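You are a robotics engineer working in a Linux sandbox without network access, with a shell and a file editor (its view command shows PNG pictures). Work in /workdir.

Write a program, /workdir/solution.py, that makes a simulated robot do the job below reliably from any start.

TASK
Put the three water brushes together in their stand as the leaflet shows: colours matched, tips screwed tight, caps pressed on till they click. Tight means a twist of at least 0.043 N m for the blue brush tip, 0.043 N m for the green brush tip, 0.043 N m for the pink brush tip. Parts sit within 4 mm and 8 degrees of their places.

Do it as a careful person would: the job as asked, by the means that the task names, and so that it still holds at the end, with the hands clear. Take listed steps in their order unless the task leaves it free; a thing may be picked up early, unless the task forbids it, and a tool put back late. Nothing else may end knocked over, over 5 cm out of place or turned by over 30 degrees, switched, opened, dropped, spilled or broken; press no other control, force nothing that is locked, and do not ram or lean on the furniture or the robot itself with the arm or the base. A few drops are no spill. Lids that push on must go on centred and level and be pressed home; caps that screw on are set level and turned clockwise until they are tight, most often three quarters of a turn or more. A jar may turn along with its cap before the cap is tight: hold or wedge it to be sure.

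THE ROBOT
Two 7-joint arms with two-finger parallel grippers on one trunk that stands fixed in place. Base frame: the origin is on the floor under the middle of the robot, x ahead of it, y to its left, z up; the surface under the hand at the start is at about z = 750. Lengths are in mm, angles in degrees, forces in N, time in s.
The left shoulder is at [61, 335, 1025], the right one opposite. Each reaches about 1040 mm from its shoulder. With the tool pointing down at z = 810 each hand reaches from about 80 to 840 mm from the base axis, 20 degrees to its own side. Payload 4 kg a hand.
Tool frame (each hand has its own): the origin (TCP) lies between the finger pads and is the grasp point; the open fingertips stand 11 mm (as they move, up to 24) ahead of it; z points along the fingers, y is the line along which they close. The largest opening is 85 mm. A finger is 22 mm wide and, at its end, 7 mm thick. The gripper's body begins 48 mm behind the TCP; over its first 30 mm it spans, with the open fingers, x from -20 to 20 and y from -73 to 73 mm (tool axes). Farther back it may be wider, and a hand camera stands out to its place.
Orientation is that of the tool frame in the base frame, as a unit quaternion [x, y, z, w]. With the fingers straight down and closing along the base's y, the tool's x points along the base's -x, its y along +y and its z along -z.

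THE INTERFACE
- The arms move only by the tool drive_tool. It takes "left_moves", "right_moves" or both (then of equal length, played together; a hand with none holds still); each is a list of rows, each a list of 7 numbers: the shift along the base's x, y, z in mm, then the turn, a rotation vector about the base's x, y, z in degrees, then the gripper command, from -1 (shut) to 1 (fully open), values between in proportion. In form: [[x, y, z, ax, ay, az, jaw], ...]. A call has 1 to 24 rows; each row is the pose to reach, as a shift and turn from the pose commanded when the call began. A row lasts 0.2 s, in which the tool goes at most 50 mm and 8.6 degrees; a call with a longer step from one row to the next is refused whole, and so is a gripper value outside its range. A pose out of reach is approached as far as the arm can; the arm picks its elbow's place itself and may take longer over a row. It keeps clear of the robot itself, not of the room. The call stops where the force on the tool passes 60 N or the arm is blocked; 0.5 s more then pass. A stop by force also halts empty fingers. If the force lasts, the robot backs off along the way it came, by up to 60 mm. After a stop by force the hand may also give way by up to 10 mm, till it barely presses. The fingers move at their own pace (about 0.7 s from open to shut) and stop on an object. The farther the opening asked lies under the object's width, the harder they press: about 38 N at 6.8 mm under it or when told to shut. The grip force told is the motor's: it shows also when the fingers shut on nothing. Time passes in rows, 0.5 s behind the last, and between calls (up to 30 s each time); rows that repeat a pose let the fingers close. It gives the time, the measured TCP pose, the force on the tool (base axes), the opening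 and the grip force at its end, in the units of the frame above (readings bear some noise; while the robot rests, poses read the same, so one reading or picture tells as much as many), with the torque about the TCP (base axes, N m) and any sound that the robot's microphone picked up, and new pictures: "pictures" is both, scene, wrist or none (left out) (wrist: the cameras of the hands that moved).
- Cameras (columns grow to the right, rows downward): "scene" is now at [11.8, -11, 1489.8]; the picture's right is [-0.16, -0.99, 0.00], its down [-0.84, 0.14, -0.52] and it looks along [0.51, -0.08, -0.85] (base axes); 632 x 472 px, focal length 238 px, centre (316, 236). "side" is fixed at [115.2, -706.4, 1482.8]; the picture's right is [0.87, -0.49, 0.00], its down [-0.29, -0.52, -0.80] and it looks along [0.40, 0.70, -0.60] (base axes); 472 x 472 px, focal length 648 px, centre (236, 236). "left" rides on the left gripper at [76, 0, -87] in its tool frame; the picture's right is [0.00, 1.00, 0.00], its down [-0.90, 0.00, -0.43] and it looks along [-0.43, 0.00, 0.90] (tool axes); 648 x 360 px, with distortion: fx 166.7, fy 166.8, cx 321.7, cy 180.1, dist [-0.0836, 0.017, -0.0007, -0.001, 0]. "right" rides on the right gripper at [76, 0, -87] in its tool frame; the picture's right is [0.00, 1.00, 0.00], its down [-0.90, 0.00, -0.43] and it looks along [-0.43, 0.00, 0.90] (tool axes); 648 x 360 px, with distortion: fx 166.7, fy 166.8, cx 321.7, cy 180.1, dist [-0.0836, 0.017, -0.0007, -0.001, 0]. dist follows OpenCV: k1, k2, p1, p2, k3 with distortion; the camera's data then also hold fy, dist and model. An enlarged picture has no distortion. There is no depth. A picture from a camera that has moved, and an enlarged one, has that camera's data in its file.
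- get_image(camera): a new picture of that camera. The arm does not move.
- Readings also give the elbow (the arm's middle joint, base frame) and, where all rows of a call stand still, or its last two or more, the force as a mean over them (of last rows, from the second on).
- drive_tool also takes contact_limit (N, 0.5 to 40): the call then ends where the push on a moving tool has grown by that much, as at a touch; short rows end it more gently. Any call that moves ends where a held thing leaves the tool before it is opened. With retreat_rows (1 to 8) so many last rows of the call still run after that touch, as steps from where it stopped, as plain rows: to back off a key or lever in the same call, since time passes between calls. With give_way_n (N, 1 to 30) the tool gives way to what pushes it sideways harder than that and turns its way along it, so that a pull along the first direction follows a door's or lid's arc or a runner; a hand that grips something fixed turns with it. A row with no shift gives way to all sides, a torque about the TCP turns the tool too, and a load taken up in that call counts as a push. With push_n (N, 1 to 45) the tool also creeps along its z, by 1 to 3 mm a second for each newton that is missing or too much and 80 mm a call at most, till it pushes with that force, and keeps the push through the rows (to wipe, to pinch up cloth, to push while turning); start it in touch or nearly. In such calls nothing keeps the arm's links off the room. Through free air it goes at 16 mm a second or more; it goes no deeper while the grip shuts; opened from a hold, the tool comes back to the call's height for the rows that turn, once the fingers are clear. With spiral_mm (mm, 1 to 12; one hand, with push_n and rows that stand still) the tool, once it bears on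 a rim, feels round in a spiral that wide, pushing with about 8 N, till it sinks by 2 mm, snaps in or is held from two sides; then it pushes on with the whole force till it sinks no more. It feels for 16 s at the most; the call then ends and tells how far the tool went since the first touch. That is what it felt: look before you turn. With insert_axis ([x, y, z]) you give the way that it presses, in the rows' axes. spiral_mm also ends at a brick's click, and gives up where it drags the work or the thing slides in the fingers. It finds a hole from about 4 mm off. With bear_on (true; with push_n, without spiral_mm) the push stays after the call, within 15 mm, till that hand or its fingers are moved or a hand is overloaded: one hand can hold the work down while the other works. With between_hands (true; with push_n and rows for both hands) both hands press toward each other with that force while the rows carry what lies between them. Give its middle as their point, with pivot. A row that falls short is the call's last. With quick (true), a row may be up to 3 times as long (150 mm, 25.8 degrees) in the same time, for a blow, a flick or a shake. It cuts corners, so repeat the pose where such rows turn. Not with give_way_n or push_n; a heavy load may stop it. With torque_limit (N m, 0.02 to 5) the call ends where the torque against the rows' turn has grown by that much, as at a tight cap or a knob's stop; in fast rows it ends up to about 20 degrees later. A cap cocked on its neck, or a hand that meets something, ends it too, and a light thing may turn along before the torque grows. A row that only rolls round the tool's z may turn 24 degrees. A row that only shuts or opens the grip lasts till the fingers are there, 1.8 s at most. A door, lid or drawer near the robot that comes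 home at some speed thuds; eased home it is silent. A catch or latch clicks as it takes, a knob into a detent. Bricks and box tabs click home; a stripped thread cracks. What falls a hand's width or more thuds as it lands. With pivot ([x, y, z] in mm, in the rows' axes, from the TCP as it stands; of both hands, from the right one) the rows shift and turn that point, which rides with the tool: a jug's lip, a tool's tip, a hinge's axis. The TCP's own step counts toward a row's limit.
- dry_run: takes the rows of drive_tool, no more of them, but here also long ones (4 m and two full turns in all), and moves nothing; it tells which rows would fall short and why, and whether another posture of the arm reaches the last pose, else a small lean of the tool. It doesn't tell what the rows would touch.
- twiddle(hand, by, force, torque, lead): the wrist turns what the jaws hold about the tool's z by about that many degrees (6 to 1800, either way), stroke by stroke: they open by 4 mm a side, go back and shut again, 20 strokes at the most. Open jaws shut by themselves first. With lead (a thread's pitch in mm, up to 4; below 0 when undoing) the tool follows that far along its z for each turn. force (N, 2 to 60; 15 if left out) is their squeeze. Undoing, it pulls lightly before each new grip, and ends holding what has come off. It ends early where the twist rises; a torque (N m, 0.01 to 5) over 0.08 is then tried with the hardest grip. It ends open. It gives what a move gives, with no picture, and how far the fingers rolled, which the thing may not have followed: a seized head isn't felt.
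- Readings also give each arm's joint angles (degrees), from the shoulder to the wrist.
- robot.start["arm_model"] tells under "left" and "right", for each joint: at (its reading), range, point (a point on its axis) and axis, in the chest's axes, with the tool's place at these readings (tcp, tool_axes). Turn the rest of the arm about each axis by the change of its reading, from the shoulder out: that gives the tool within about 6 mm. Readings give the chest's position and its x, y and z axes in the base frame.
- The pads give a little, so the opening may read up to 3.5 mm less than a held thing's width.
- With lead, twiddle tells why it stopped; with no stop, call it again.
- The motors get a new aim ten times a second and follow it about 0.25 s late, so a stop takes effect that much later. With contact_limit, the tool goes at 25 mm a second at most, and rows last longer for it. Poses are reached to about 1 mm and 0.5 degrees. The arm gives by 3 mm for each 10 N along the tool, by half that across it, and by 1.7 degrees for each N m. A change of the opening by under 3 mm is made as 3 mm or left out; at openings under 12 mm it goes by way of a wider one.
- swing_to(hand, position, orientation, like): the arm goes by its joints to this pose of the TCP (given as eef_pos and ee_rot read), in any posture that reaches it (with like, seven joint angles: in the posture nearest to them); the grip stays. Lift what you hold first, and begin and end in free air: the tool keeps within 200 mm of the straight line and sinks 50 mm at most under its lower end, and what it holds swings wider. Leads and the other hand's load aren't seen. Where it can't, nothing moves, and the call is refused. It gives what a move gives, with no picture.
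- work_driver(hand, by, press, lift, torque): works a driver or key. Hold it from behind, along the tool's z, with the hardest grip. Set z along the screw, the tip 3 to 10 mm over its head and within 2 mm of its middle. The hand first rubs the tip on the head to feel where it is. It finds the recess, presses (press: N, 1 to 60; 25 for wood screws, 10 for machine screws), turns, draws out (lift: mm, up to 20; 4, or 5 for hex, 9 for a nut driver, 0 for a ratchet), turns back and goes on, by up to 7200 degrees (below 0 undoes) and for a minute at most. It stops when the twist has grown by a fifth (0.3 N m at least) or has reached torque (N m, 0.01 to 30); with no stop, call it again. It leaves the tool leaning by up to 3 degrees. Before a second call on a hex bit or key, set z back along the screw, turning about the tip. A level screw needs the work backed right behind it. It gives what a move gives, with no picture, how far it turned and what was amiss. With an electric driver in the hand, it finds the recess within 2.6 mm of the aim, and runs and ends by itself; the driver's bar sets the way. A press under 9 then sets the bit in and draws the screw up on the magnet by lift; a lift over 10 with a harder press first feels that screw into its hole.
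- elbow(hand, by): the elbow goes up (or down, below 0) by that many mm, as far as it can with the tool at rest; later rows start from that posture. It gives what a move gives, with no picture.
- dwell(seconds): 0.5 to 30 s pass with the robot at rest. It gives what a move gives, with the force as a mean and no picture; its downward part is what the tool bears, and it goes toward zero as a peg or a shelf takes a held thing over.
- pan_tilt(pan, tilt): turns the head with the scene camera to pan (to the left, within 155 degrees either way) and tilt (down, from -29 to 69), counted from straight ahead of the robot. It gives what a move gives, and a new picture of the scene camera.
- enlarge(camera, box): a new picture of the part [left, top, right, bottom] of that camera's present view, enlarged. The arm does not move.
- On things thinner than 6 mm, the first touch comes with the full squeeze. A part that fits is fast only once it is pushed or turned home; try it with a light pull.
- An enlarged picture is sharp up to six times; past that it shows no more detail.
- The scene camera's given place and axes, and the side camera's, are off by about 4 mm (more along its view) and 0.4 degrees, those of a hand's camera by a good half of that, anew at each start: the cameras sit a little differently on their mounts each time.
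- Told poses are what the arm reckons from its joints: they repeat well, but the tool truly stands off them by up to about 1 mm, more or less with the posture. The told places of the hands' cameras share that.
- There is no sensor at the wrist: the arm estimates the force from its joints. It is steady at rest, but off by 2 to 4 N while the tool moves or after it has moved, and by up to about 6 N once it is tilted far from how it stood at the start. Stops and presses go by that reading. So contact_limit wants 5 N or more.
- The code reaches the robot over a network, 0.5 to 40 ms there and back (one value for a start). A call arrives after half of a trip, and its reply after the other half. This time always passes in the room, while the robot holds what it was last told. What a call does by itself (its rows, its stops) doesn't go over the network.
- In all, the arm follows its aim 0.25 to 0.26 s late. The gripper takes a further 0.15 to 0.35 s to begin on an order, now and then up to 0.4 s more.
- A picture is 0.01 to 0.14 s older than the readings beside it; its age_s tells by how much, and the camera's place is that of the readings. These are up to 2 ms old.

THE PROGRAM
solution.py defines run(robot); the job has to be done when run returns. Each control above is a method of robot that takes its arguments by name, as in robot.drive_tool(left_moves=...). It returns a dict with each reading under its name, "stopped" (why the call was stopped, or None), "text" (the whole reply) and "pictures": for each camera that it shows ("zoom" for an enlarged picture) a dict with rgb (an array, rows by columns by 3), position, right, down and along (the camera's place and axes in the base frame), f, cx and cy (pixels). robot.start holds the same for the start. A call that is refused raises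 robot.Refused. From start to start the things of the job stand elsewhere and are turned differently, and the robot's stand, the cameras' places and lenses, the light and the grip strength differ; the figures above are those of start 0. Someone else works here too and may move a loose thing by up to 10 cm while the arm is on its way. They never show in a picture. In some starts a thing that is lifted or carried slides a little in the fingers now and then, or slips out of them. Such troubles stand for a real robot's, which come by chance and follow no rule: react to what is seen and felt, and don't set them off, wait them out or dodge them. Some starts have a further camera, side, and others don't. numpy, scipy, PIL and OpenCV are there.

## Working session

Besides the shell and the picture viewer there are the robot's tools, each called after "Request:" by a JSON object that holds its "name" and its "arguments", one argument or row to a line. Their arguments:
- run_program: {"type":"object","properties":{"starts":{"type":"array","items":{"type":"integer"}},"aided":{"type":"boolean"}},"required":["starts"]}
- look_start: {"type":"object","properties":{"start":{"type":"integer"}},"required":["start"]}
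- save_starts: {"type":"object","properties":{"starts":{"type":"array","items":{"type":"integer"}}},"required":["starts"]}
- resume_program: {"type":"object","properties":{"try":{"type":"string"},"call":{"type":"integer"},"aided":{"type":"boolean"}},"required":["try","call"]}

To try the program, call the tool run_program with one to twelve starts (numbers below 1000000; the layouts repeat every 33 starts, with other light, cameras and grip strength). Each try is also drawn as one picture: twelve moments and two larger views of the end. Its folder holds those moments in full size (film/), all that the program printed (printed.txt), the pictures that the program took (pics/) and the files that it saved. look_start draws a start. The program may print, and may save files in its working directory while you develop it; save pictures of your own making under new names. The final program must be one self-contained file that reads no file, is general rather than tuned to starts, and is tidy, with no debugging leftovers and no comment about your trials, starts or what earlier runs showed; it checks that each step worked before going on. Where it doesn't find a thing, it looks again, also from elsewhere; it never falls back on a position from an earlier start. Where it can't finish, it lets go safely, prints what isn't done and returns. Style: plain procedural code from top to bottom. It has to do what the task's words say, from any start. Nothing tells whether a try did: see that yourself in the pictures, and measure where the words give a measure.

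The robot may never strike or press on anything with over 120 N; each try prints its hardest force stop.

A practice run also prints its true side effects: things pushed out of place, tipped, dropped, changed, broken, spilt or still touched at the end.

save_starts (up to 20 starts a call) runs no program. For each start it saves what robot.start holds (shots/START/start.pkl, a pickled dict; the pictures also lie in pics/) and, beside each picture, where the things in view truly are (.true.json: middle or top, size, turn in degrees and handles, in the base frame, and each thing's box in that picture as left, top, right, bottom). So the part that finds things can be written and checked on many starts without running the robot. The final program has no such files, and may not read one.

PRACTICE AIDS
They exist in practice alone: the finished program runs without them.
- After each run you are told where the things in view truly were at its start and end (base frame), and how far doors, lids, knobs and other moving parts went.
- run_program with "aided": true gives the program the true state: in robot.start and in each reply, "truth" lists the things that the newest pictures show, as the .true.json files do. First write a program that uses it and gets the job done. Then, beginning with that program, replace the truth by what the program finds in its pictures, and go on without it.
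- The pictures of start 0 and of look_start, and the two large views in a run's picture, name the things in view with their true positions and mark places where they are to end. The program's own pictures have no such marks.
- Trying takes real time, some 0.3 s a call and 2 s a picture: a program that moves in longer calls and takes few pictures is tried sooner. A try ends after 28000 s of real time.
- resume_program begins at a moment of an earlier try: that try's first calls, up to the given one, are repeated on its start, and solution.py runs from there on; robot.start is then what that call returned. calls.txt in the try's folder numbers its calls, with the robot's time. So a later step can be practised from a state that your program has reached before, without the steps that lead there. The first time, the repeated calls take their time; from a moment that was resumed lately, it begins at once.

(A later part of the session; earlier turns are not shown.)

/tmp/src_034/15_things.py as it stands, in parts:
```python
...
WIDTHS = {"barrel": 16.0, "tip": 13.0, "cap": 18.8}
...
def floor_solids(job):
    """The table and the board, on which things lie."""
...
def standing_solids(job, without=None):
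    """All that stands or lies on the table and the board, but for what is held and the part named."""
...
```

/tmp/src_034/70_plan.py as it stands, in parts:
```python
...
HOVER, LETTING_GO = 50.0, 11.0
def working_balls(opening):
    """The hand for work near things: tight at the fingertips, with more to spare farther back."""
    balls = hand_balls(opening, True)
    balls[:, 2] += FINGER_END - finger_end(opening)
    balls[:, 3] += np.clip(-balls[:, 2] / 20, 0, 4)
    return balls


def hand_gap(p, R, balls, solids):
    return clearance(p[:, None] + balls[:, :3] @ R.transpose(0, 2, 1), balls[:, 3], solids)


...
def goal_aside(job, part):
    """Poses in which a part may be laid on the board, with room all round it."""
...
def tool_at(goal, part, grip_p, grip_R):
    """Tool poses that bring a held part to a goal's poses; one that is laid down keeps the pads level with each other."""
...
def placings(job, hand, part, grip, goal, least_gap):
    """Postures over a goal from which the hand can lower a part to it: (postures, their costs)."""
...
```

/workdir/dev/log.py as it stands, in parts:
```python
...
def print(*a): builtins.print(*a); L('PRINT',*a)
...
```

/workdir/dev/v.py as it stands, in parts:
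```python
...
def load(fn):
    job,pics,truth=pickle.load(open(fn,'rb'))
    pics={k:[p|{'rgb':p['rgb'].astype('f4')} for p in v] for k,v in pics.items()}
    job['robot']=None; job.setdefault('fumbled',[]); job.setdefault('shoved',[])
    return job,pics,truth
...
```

```bash
cd /workdir && grep -n "" runs/034_start49/log.txt | sed -n 72,260p | grep -v "drive_tool" | cut -c1-200 | awk 'NR<=16 || /plan|taken|PRINT|set on/ || NR>95' | head -90
```

```text
72: 271.0 c201  taken pink barrel w 16.1 f 18.0 [54.2 -0.  42.1] [-9.4  0.  -3.4]
73: 278.9 c208   watch m 0.75 0.72 off [-34.8  55.3 119.7] grip [54.4  0.1 41.1] [-9.4  0.  -3.3] err[ 0.1 -1.1 -0.2] tilt 1/0 | tgt err[ 0.9  0.5 -1.4] tilt 0/0 scene [-1.9  2.4 -0.8] [115, 87, 65, 3
74: 283.0 c212   watch m 0.79 0.67 off [-1.1  0.5 36.5] grip [54.9  0.4 39.9] [-9.5 -0.  -3.1] err[ 0.4 -0.1 -1.2] tilt 1/1 | tgt err[ 0.8  0.5 -1.3] tilt 0/0 scene [-1.8  1.4 -0.5] [112, 162, 0, 110]
76: 286.2 c216   watch m 0.79 0.59 off [-0.7  0.2 29. ] grip [54.8  0.1 39.1] [-9.5  0.  -3. ] err[ 0.4 -0.2 -0.6] tilt 1/3 | tgt err[ 0.8  0.5 -1.1] tilt 0/0 scene [-1.7  1.5 -0.5] [107, 157, 0, 104]
77: 287.6 c219   watch m 0.80 0.63 off [-1.4  0.1 36.3] grip [55.6  0.2 38.3] [-9.6  0.  -2.9] err[-0.2 -0.3 -1.2] tilt 1/3 | tgt err[ 1.   0.7 -0.9] tilt 0/0 scene [-1.6  1.7 -0.2] [112, 167, 0, 107]
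79: 290.8 c223   watch m 0.75 0.59 off [-0.1  0.1 30.5] grip [55.1  0.2 37.6] [-9.6  0.  -2.8] err[-0.2 -0.2 -0.1] tilt 1/4 | tgt err[ 0.6  0.5 -1.1] tilt 0/0 scene [-2.   1.5 -0.5] [112, 157, 0, 104]
80: 292.1 c226   watch m 0.81 0.64 off [-0.6  0.1 36.4] grip [55.6 -0.  37.3] [-9.6  0.  -2.8] err[-1.  -0.2 -1.2] tilt 0/4 | tgt err[ 0.7  0.5 -1.1] tilt 0/0 scene [-1.9  1.5 -0.4] [114, 164, 0, 103]
82: 295.3 c230   watch m 0.77 0.59 off [ 1.2 -0.2 30.7] grip [55.3  0.  36.5] [-9.6  0.  -2.6] err[-0.7 -0.7 -0.8] tilt 1/5 | tgt err[ 0.8  0.4 -1. ] tilt 0/0 scene [-1.9  1.3 -0.3] [113, 154, 0, 104]
83: 296.6 c233   watch m 0.81 0.61 off [ 0.2  0.4 35.8] grip [55.9  0.1 36.9] [-9.6  0.  -2.8] err[-0.7 -0.  -1.6] tilt 1/5 | tgt err[ 1.   0.6 -0.9] tilt 0/0 scene [-1.5  1.5 -0.3] [111, 160, 0, 105]
85: 299.9 c237   watch m 0.78 0.55 off [-1.3 -0.1 30. ] grip [55.5  0.  36.8] [-9.6  0.1 -2.7] err[-0.6 -0.3 -0.5] tilt 0/4 | tgt err[ 0.9  0.6 -1. ] tilt 0/0 scene [-1.6  1.6 -0.5] [100, 160, 0, 104]
86: 301.3 c240   watch m 0.80 0.62 off [ 0.5 -0.8 36.9] grip [56.1 -0.  37. ] [-9.6  0.1 -2.8] err[-1.2  0.1 -1.5] tilt 0/5 | tgt err[ 0.8  0.7 -0.9] tilt 0/0 scene [-1.7  1.6 -0.4] [110, 162, 0, 105]
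88: 304.5 c244   watch m 0.76 0.59 off [ 0.7  1.6 30. ] grip [55.5 -0.2 37.1] [-9.6  0.1 -2.8] err[-0.9 -0.6 -0.5] tilt 0/4 | tgt err[ 0.9  0.6 -1. ] tilt 0/0 scene [-1.7  1.6 -0.4] [110, 158, 0, 109]
89: 305.9 c247   watch m 0.81 0.63 off [-1.  -0.4 36.3] grip [56.  -0.4 36.6] [-9.6  0.1 -2.7] err[-1.6 -0.7 -1.2] tilt 1/4 | tgt err[ 0.8  0.8 -1. ] tilt 0/0 scene [-1.9  1.8 -0.3] [114, 166, 0, 107]
91: 309.2 c251   watch m 0.76 0.57 off [ 0.5 -1.5 30.7] grip [55.1 -0.1 36.5] [-9.6  0.1 -2.6] err[-0.7 -0.8  0.2] tilt 0/5 | tgt err[ 0.8  0.5 -1. ] tilt 0/0 scene [-1.7  1.5 -0.5] [109, 155, 0, 105]
92: 309.2 c251  set_on SETBACK the pink barrel does not go into its place
93: 309.2 c251  PRINT The barrel of the pink brush: the pink barrel does not go into its place.
96: 341.3 c265  plan pink barrel right t20 r0 f-1 s60 b6.0 o13 125
99: 367.6 c279  taken pink barrel w 16.1 f 18.0 [54.5  0.  41.8] [-9.4  0.  -3.4]
120: 406.6 c329  PRINT The barrel of the pink brush: the pink barrel does not go into its place.
124: 438.4 c343  plan pink barrel right t20 r0 f-1 s60 b6.0 o13 125
127: 463.8 c357  taken pink barrel w 16.1 f 17.2 [54.2  0.  41.4] [-9.4 -0.  -3.4]
148: 502.2 c407  PRINT The barrel of the pink brush: the pink barrel does not go into its place.
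151: 533.9 c421  plan pink barrel right t20 r0 f-1 s60 b6.0 o13 126
154: 559.7 c435  taken pink barrel w 16.1 f 17.6 [54.   0.  41.7] [-9.4 -0.  -3.4]
175: 598.6 c485  PRINT The barrel of the pink brush: the pink barrel does not go into its place.
179: 630.3 c499  plan pink barrel right t20 r0 f-1 s60 b6.0 o13 126
182: 657.2 c513  taken pink barrel w 16.1 f 17.8 [54.2 -0.  41.5] [-9.4  0.  -3.4]
198: 690.8 c556   watch m 0.76 0.60 off [-0.8  1.7 30.6] grip [55.   0.2 36.8] [-9.6  0.  -2.6] err[-0.7 -0.2  0. ] tilt 1/4 | tgt err[ 0.4 -0.  -1. ] tilt 0/0 scene [-1.8  1.7 -0.6] [110, 158, 0, 109
199: 692.4 c559   watch m 0.80 0.62 off [ 0.3  0.3 36.1] grip [55.4  0.2 37.1] [-9.6  0.  -2.8] err[-0.9 -0.7 -0.5] tilt 0/5 | tgt err[ 0.1 -0.  -1.1] tilt 0/0 scene [-2.1  1.7 -0.6] [109, 162, 0, 104
201: 695.7 c563   watch m 0.78 0.59 off [ 0.2 -1.1 30.4] grip [54.8  0.1 37.2] [-9.6  0.  -2.7] err[-0.6  0.   0. ] tilt 0/5 | tgt err[ 0.3 -0.  -0.9] tilt 0/0 scene [-1.8  1.6 -0.6] [110, 155, 0, 104
202: 695.7 c563  set_on SETBACK the pink barrel does not go into its place
203: 695.7 c563  PRINT The barrel of the pink brush: the pink barrel does not go into its place.
205: 713.0 c571  laid aside
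206: 727.3 c577  examine pink barrel 0.86 err[ 1.  -0.6 -0.1] tilt 90/90
207: 727.3 c577  plan pink barrel right t20 r0 f-1 s60 b6.0 o13 125
208: 745.4 c585   second look pink barrel 0.87 err[ 1.4 -0.3 -0.4] tilt 90/90 [ 0.4  0.2 -0.4]
209: 745.4 c585   revised t20 r0 f-1 s60 b6.0 o13
210: 754.7 c591  taken pink barrel w 16.1 f 17.8 [54.3 -0.  41.2] [-9.4 -0.  -3.4]
211: 756.5 c593     swing_to  stopped (right hand): the held thing left the tool; the commanded pose is now the measured one  [396.0, 110.1, 886.6] [0.9, -2.0, -0.2] 11.5
212: 758.0 c593  set_on SETBACK the right arm was stopped on its way: stopped (right hand): the held thing left the tool; the commanded pose is now the measured one
213: 758.0 c593  PRINT The barrel of the pink brush: the right arm was stopped on its way: stopped (right hand): the held thing left the tool; the commanded pose is now the measured one.
214: 775.7 c603  check_brush SETBACK the pink barrel is not in its place
215: 775.7 c603  look on brush barrel pink False
216: 780.5 c612  re-survey missing []
217: 793.2 c616  examine pink barrel 0.81 err[ 2.  -1.1 -0.1] tilt 90/90
218: 793.2 c616  plan pink barrel right t20 r0 f-1 s60 b6.0 o13 126
219: 809.0 c623   second look pink barrel 0.83 err[ 1.4 -0.7 -0.3] tilt 90/90 [-0.7  0.3 -0.2]
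220: 809.0 c623   revised t20 r0 f-1 s75 b6.0 o13
221: 817.6 c629  taken pink barrel w 16.1 f 17.6 [67.7  0.  46.4] [-9.4 -0.  -3.4]
222: 824.2 c636   watch m 0.76 0.77 off [-32.5  55.3 119. ] grip [67.6 -0.1 47. ] [-9.4  0.  -3.4] err[ 0.2 -1.1 -0.9] tilt 0/2 | tgt err[ 0.1 -0.6 -1.5] tilt 0/0 scene [-1.5  2.4 -0.7] [116, 94, 55, 
223: 828.3 c640   watch m 0.81 0.72 off [ 2.   0.4 36.1] grip [66.8 -0.1 48.9] [-9.4  0.  -3.5] err[ 2.2 -0.1 -0.4] tilt 0/2 | tgt err[ 0.2 -0.4 -1. ] tilt 0/0 scene [-2.3  1.2 -0.3] [115, 164, 0, 100
225: 833.5 c644   watch m 0.77 0.53 off [-1.5 -0.3  1.4] grip [67.5  0.2 47. ] [-9.5 -0.  -3.2] err[ 1.3 -0.6 -0.3] tilt 2/1 | tgt err[ 0.3 -0.4 -1.1] tilt 0/0 scene [-1.9  1.4 -0.6] [78, 167, 0, 120]
226: 837.5 c646  set on pink
227: 837.5 c648   check pink ['0.82'] err[ 1.8 -0.3 -1.2] tilt 1/0
228: 837.5 c648  DONE barrel pink
229: 849.6 c655  examine blue tip 0.85 err[ 0.9 -0.7 -0.9] tilt 89/91
230: 849.6 c655  plan blue tip left t40 r0 f1 s9 b4.5 o13 95
231: 856.9 c659   second look blue tip 0.88 err[ 1.1 -0.7 -1. ] tilt 91/91 [ 0.2  0.  -0. ]
232: 856.9 c659   revised t40 r0 f1 s9 b5.0 o13
233: 865.5 c665  taken blue tip w 12.9 f 15.7 [ 0.2 -0.  27. ] [ 7.7 -0.  -6.4]
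234: 876.1 c672   watch m 0.69 0.85 off [-46.   45.   25.2] grip [ 1.9  0.8 27.1] [ 7.6 -0.3 -6.5] err[-0.3 -1.1 -0.9] tilt 2/2 | tgt err[ 0.  -0.9 -1. ] tilt 0/0 scene [-2.9  0.4 -0.6] [87, 124, 36, 
235: 879.2 c676   watch m 0.69 0.84 off [ 0.2  0.3 10.9] grip [ 2.1  1.1 27.3] [ 7.6 -0.3 -6.5] err[-0.2 -0.8 -0.8] tilt 0/0 | tgt err[-0.5 -0.8 -0.7] tilt 0/0 scene [-2.4  0.9 -1.6] [80, 55, 34, 62]
237: 882.9 c680   watch m 0.70 0.84 off [-0.2 -0.1  0. ] grip [ 2.1  0.8 27.2] [ 7.6 -0.3 -6.5] err[-0.6 -1.  -0.5] tilt 0/0 | tgt err[-0.6 -0.7 -0.5] tilt 0/0 scene [-2.3  1.  -1.5] [82, 50, 33, 47]
238: 885.4 c682  set on blue
239: 890.7 c690   check blue ['0.79', '0.78'] err[-0.9 -0.1 -0.3] tilt 1/0
240: 896.0 c693  twiddle 800.0 5 None [470.7, 215.8, 888.2] 19.6
241: 955.5 c694  twiddle 277.0 4 the twist at the wrist rose to the torque asked for [470.2, 216.7, 887.1] 19.6
242: 993.0 c695  twiddle 2.0 2 the twist at the wrist rose to the torque asked for [470.7, 217.0, 887.2] 19.6
243:1006.5 c698   check blue ['0.83', '0.76'] err[-0.4 -0.9  0.8] tilt 1/0
244:1006.5 c698  DONE tip blue
245:1009.8 c701  examine pink tip 0.80 err[-0.3 -0.2 -0.6] tilt 97/101
246:1009.8 c701  plan pink tip right t10 r0 f1 s9 b3.5 o13 119
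247:1035.3 c709   second look pink tip 0.83 err[-0.9 -1.1 -0.6] tilt 99/101 [-0.5 -1.   0.1]
248:1035.3 c709   revised t0 r0 f1 s9 b4.0 o13
249:1044.8 c715  taken pink tip w 12.9 f 16.1 [-8.7 -0.  20. ] [10.  0.  0.]
250:1053.7 c722   watch m 0.73 0.75 off [65.3 -2.6 57.1] grip [-8.7  0.4 18. ] [10.  -0.   0.4] err[ 0.2 -0.4  1.4] tilt 3/4 | tgt err[ 1.7  0.3 -1.2] tilt 1/0 scene [-0.7  2.3 -0.4] [77, 0, 38, 68]
251:1057.0 c726   watch m 0.75 0.81 off [2.1 0.4 8.6] grip [-9.6  0.7 18.7] [10.   0.   0.5] err[0.5 0.1 0.1] tilt 1/1 | tgt err[ 0.1  0.6 -0.1] tilt 0/0 scene [-1.4  2.8 -0.6] [67, 69, 36, 55]
253:1060.5 c730   watch m 0.73 0.78 off [ 0.3 -0.4 -0. ] grip [-9.7  0.9 18.5] [10.  -0.   0.5] err[0.5 0.  1. ] tilt 0/0 | tgt err[0.1 0.5 0.5] tilt 0/0 scene [-1.3  2.9 -0.6] [72, 38, 36, 41]
254:1063.3 c732  set on pink
255:1076.1 c742   check pink ['0.79', '0.75'] err[ 0.7 -0.3  0.7] tilt 0/0
256:1081.8 c745  twiddle 1030.0 6 None [471.2, 87.0, 888.4] 19.6
257:1146.8 c746  twiddle 38.0 2 the twist at the wrist rose to the torque asked for [471.1, 86.5, 888.6] 19.6
258:1163.3 c749   check pink ['0.79', '0.73'] err[-0.9  0.1  0.6] tilt 1/0
259:1163.3 c749  DONE tip pink
260:1169.0 c754  examine green tip 0.87 err[-0.8 -0.1 -0.4] tilt 104/102
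```

```bash
cd /workdir && cat dev/v.py; python3 dev/v.py runs/034_start49/0208_watch.pkl runs/034_start49/0212_watch.pkl runs/034_start49/0216_watch.pkl
```

```text
# v.py dumpfile [k]: draws the pictures of a dump with the model outlines
import sys
exec(open('/workdir/dev/lib.py').read())
def load(fn):
    job,pics,truth=pickle.load(open(fn,'rb'))
    pics={k:[p|{'rgb':p['rgb'].astype('f4')} for p in v] for k,v in pics.items()}
    job['robot']=None; job.setdefault('fumbled',[]); job.setdefault('shoved',[])
    return job,pics,truth
if __name__=='__main__':
    ims=[]
    for fn in sys.argv[1:]:
        job,pics,truth=load(fn)
        for p in pics['pictures'][-2:]:
            ims.append(draw(p,things=job['parts'],job=job))
    mont(ims,2)
```

View /workdir/dev/o.png

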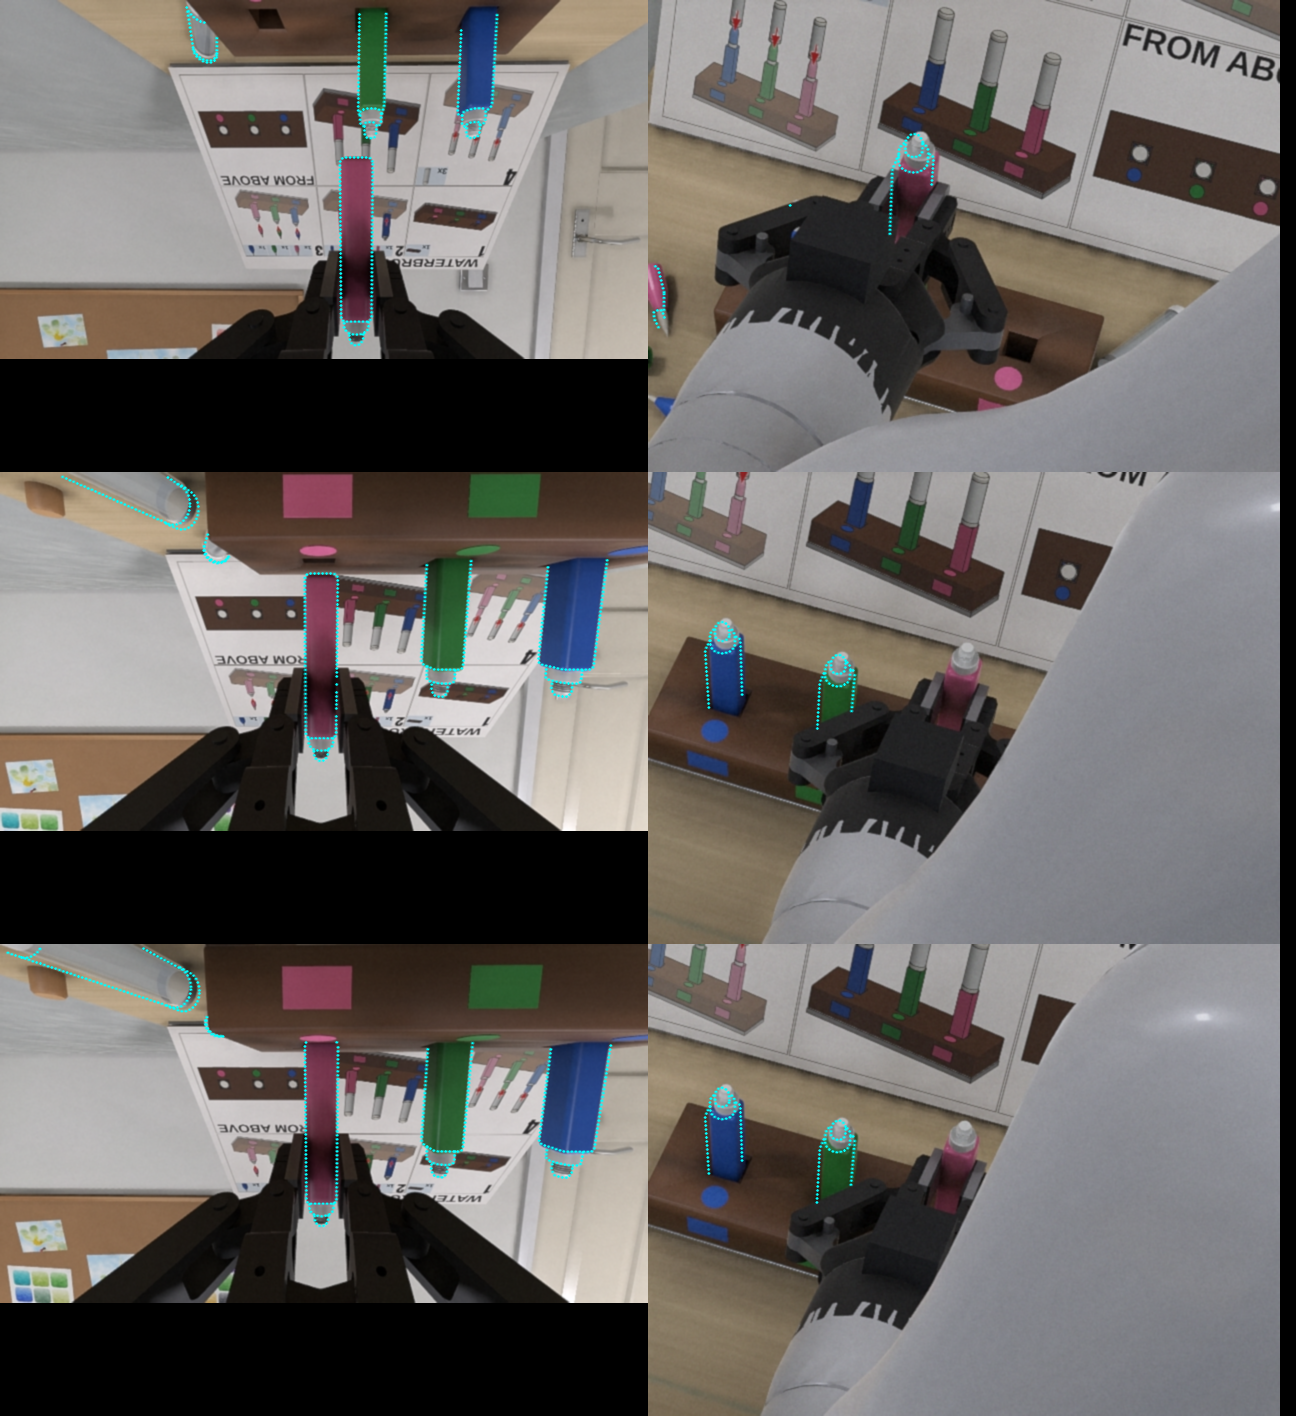

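```bash
cd /workdir && cat > dev/t33.py <<'E'
import glob,re,collections
import numpy as np
rows=[]
for f in sorted(glob.glob('runs/0[23]*/log.txt')):
    if int(f[5:8])<25: continue
    L=open(f).read().split('\n'); cur=None
    for l in L:
        m=re.search(r'taken (\w+ )?(barrel|tip|cap) ',l)
        if m: cur={'f':f,'kind':m[2],'w':[],'t':l[:14]}
        elif cur is not None and ' watch m' in l:
            c=eval(l[l.rindex('['):]); t=re.search(r'tilt (\d+)/(\d+)',l)
            cur['w'].append((c,t and int(t[2])))
        elif cur is not None and ('set on' in l or 'PRINT' in l):
            cur['ok']='set on' in l; cur['why']=l[-60:]
            if len(cur['w'])>=3: rows.append(cur)
            cur=None
st=collections.defaultdict(list)
for r in rows:
    c=r['w'][1][0]; b=0 if c[2]==0 else 1 if c[2]<20 else 2 if c[2]<40 else 3
    st[r['kind'],b].append(((len(r['w'])-1)//2,r['ok'],r['w'][1][1]))
    if len(r['w'])>3: print(r['f'],r['t'],r['kind'],c,(len(r['w'])-1)//2,r['ok'],[w[1] for w in r['w'][:5]])
for k in sorted(st): v=st[k]; print(k,len(v),'first try',sum(a==1 and o for a,o,_ in v),'failed',sum(not o for a,o,_ in v),'tilt',np.bincount([t for _,_,t in v if t is not None]))
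E
python3 dev/t33.py
```

```text
runs/026_start11/log.txt  639.6 c369  t cap [105, 46, 48, 0] 2 True [1, 1, 1, 1, 1]
runs/026_start13/log.txt  121.9 c85   t barrel [101, 140, 0, 0] 2 True [0, 0, 0, 0, 0]
runs/026_start13/log.txt  175.6 c126  t barrel [90, 47, 106, 211] 2 True [0, 0, 0, 0, 0]
runs/034_start45/log.txt  920.0 c432  t cap [118, 6, 0, 55] 6 False [3, 7, 7, 8, 7]
runs/034_start49/log.txt  176.7 c123  t barrel [115, 160, 0, 111] 6 False [2, 2, 3, 4, 4]
runs/034_start49/log.txt  271.0 c201  t barrel [112, 162, 0, 110] 6 False [0, 1, 3, 3, 4]
runs/034_start49/log.txt  367.6 c279  t barrel [108, 158, 0, 109] 6 False [0, 1, 2, 3, 4]
runs/034_start49/log.txt  463.8 c357  t barrel [114, 156, 0, 110] 6 False [1, 2, 6, 6, 6]
runs/034_start49/log.txt  559.7 c435  t barrel [114, 159, 0, 111] 6 False [0, 1, 2, 4, 4]
runs/034_start49/log.txt  657.2 c513  t barrel [115, 161, 0, 110] 6 False [1, 1, 3, 3, 4]
runs/034_start52/log.txt  158.1 c115  t barrel [106, 165, 111, 274] 2 True [0, 1, 0, 0, 0]
runs/034_start79/log.txt  125.4 c89   t barrel [99, 163, 0, 0] 2 True [1, 0, 0, 0, 0]
('barrel', 0) 15 first try 7 failed 6 tilt [7 5 3]
('barrel', 3) 75 first try 73 failed 0 tilt [63 12]
('cap', 0) 18 first try 17 failed 1 tilt [6 8 1 1 0 1 0 1]
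('cap', 1) 1 first try 1 failed 0 tilt [0 1]
('cap', 2) 1 first try 1 failed 0 tilt [0 0 0 1]
('cap', 3) 71 first try 70 failed 0 tilt [56 13  2]
('tip', 0) 5 first try 5 failed 0 tilt [2 2 1]
('tip', 1) 2 first try 2 failed 0 tilt [0 1 0 1]
('tip', 2) 49 first try 49 failed 0 tilt [29 20]
('tip', 3) 29 first try 29 failed 0 tilt [18 11]
```

```bash
cd /workdir; cat dev/lib.py | head -40; cat > dev/t34.py <<'E'
exec(open('/workdir/dev/v.py').read().split("if __name__")[0])
job,pics,truth=load('runs/034_start45/0482_watch.pkl')
hand='right'; part=job['held'][hand]
goal=goal_aside(job,part)
p,R=tool_at(goal,part,part['grip_p'],part['grip_R'])
width=WIDTHS['cap']; balls=np.r_[working_balls(width), working_balls(width + LETTING_GO)]
print(hand_gap(p,R,balls,standing_solids(job,part)))
print(hand_gap(p, R, balls[balls[:, 2] < -20], floor_solids(job)))
print(placings(job,hand,part,part,goal,-1.0)[1])
E
python3 dev/t34.py
```

```text
# dev helpers: exec'd on top of the concatenated sources
import glob,pickle,json,time,sys,os
src=''.join(open(f).read() for f in sorted(glob.glob('/workdir/dev/src/*.py')))
exec(compile(src,'/workdir/dev/all.py','exec')); open('/workdir/dev/all.py','w').write(src)
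np.set_printoptions(precision=2,suppress=True,linewidth=200)
def offline_job(s):
    st=pickle.load(open(f'/workdir/shots/{s}/start.pkl','rb'))
    job=dict(robot=None,now={},held={},table_z=750.,board=None,stand=None,parts=[],cameras={},heard='',parked={})
    note(job,st); job['arm']={h:learn_arm(st,h) for h in HANDS}
    for c in ('scene','left','right'): learn_camera(job,c,st['pictures'][c])
    return job
def loadshot(fn):
    d=json.load(open(fn[:-4]+'.json')); d['rgb']=cv2.imread(fn)[...,::-1].copy(); return d
def pic(job,cam,shot,balls=False):
    p=as_picture(job,cam,shot)
    if not balls: p['balls']=np.zeros((0,4))
    return p
def draw(picture,found=None,k=1,things=(),job=None):
    im=cv2.resize(np.clip(picture['rgb'],0,255).astype('u1'),None,fx=k,fy=k,interpolation=cv2.INTER_CUBIC)
    for s in found or []:
        if s['picture'] is picture:
            for px,w in zip(s['pixels'],s['weights']):
                q=(px+.5)*k-.5
                cv2.circle(im,(int(q[0]*16),int(q[1]*16)),12,(255,int(255*min(1,w*1.3)),0),-1,cv2.LINE_AA,4)
    for t in things:
        for so in shape(t['kind'],t['colour']):
            P,n=outline(picture,t,so,known_things(job) if job else [t])
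            for px in project(picture,P)[0]:
                q=(px+.5)*k-.5; cv2.circle(im,(int(q[0]*16),int(q[1]*16)),12,(0,255,255),-1,cv2.LINE_AA,4)
    return im
def mont(ims,n,out='/workdir/dev/o.png',sc=1):
    h=max(i.shape[0] for i in ims);w=max(i.shape[1] for i in ims);R=(len(ims)+n-1)//n
    M=np.zeros((R*h,n*w,3),np.uint8)
    for k,i in enumerate(ims): M[k//n*h:k//n*h+i.shape[0],k%n*w:k%n*w+i.shape[1]]=i
    if sc!=1: M=cv2.resize(M,None,fx=sc,fy=sc,interpolation=cv2.INTER_AREA)
    cv2.imwrite(out,M[...,::-1])
def text(im,t,y=14): cv2.putText(im,str(t),(3,y),0,.5,(255,255,0),1); return im
def loadjob(s,pat='runs/*_start%d/job.pkl'):
    job,views,T,truth=pickle.load(open(sorted(glob.glob(pat%s))[-1],'rb'))
    views=[(k,p|{'rgb':p['rgb'].astype('f4')}) for k,p in views]
[  0.39 -14.14 -39.81 -39.81 -26.53 -28.82   1.91  16.9   26.98  46.75  53.73  55.28  80.    80.    55.27  55.2   38.62  30.59  18.33  18.29 -11.91   5.38 -47.45 -39.81]
[-11.19 -11.19 -11.19 -11.19 -11.19 -11.19 -11.19 -11.19 -11.19 -11.19  -1.87  -1.87   0.81   0.81  -3.23  -3.23 -11.19 -11.19 -11.19 -11.19 -11.19 -11.19 -11.19 -11.19]
[]
```

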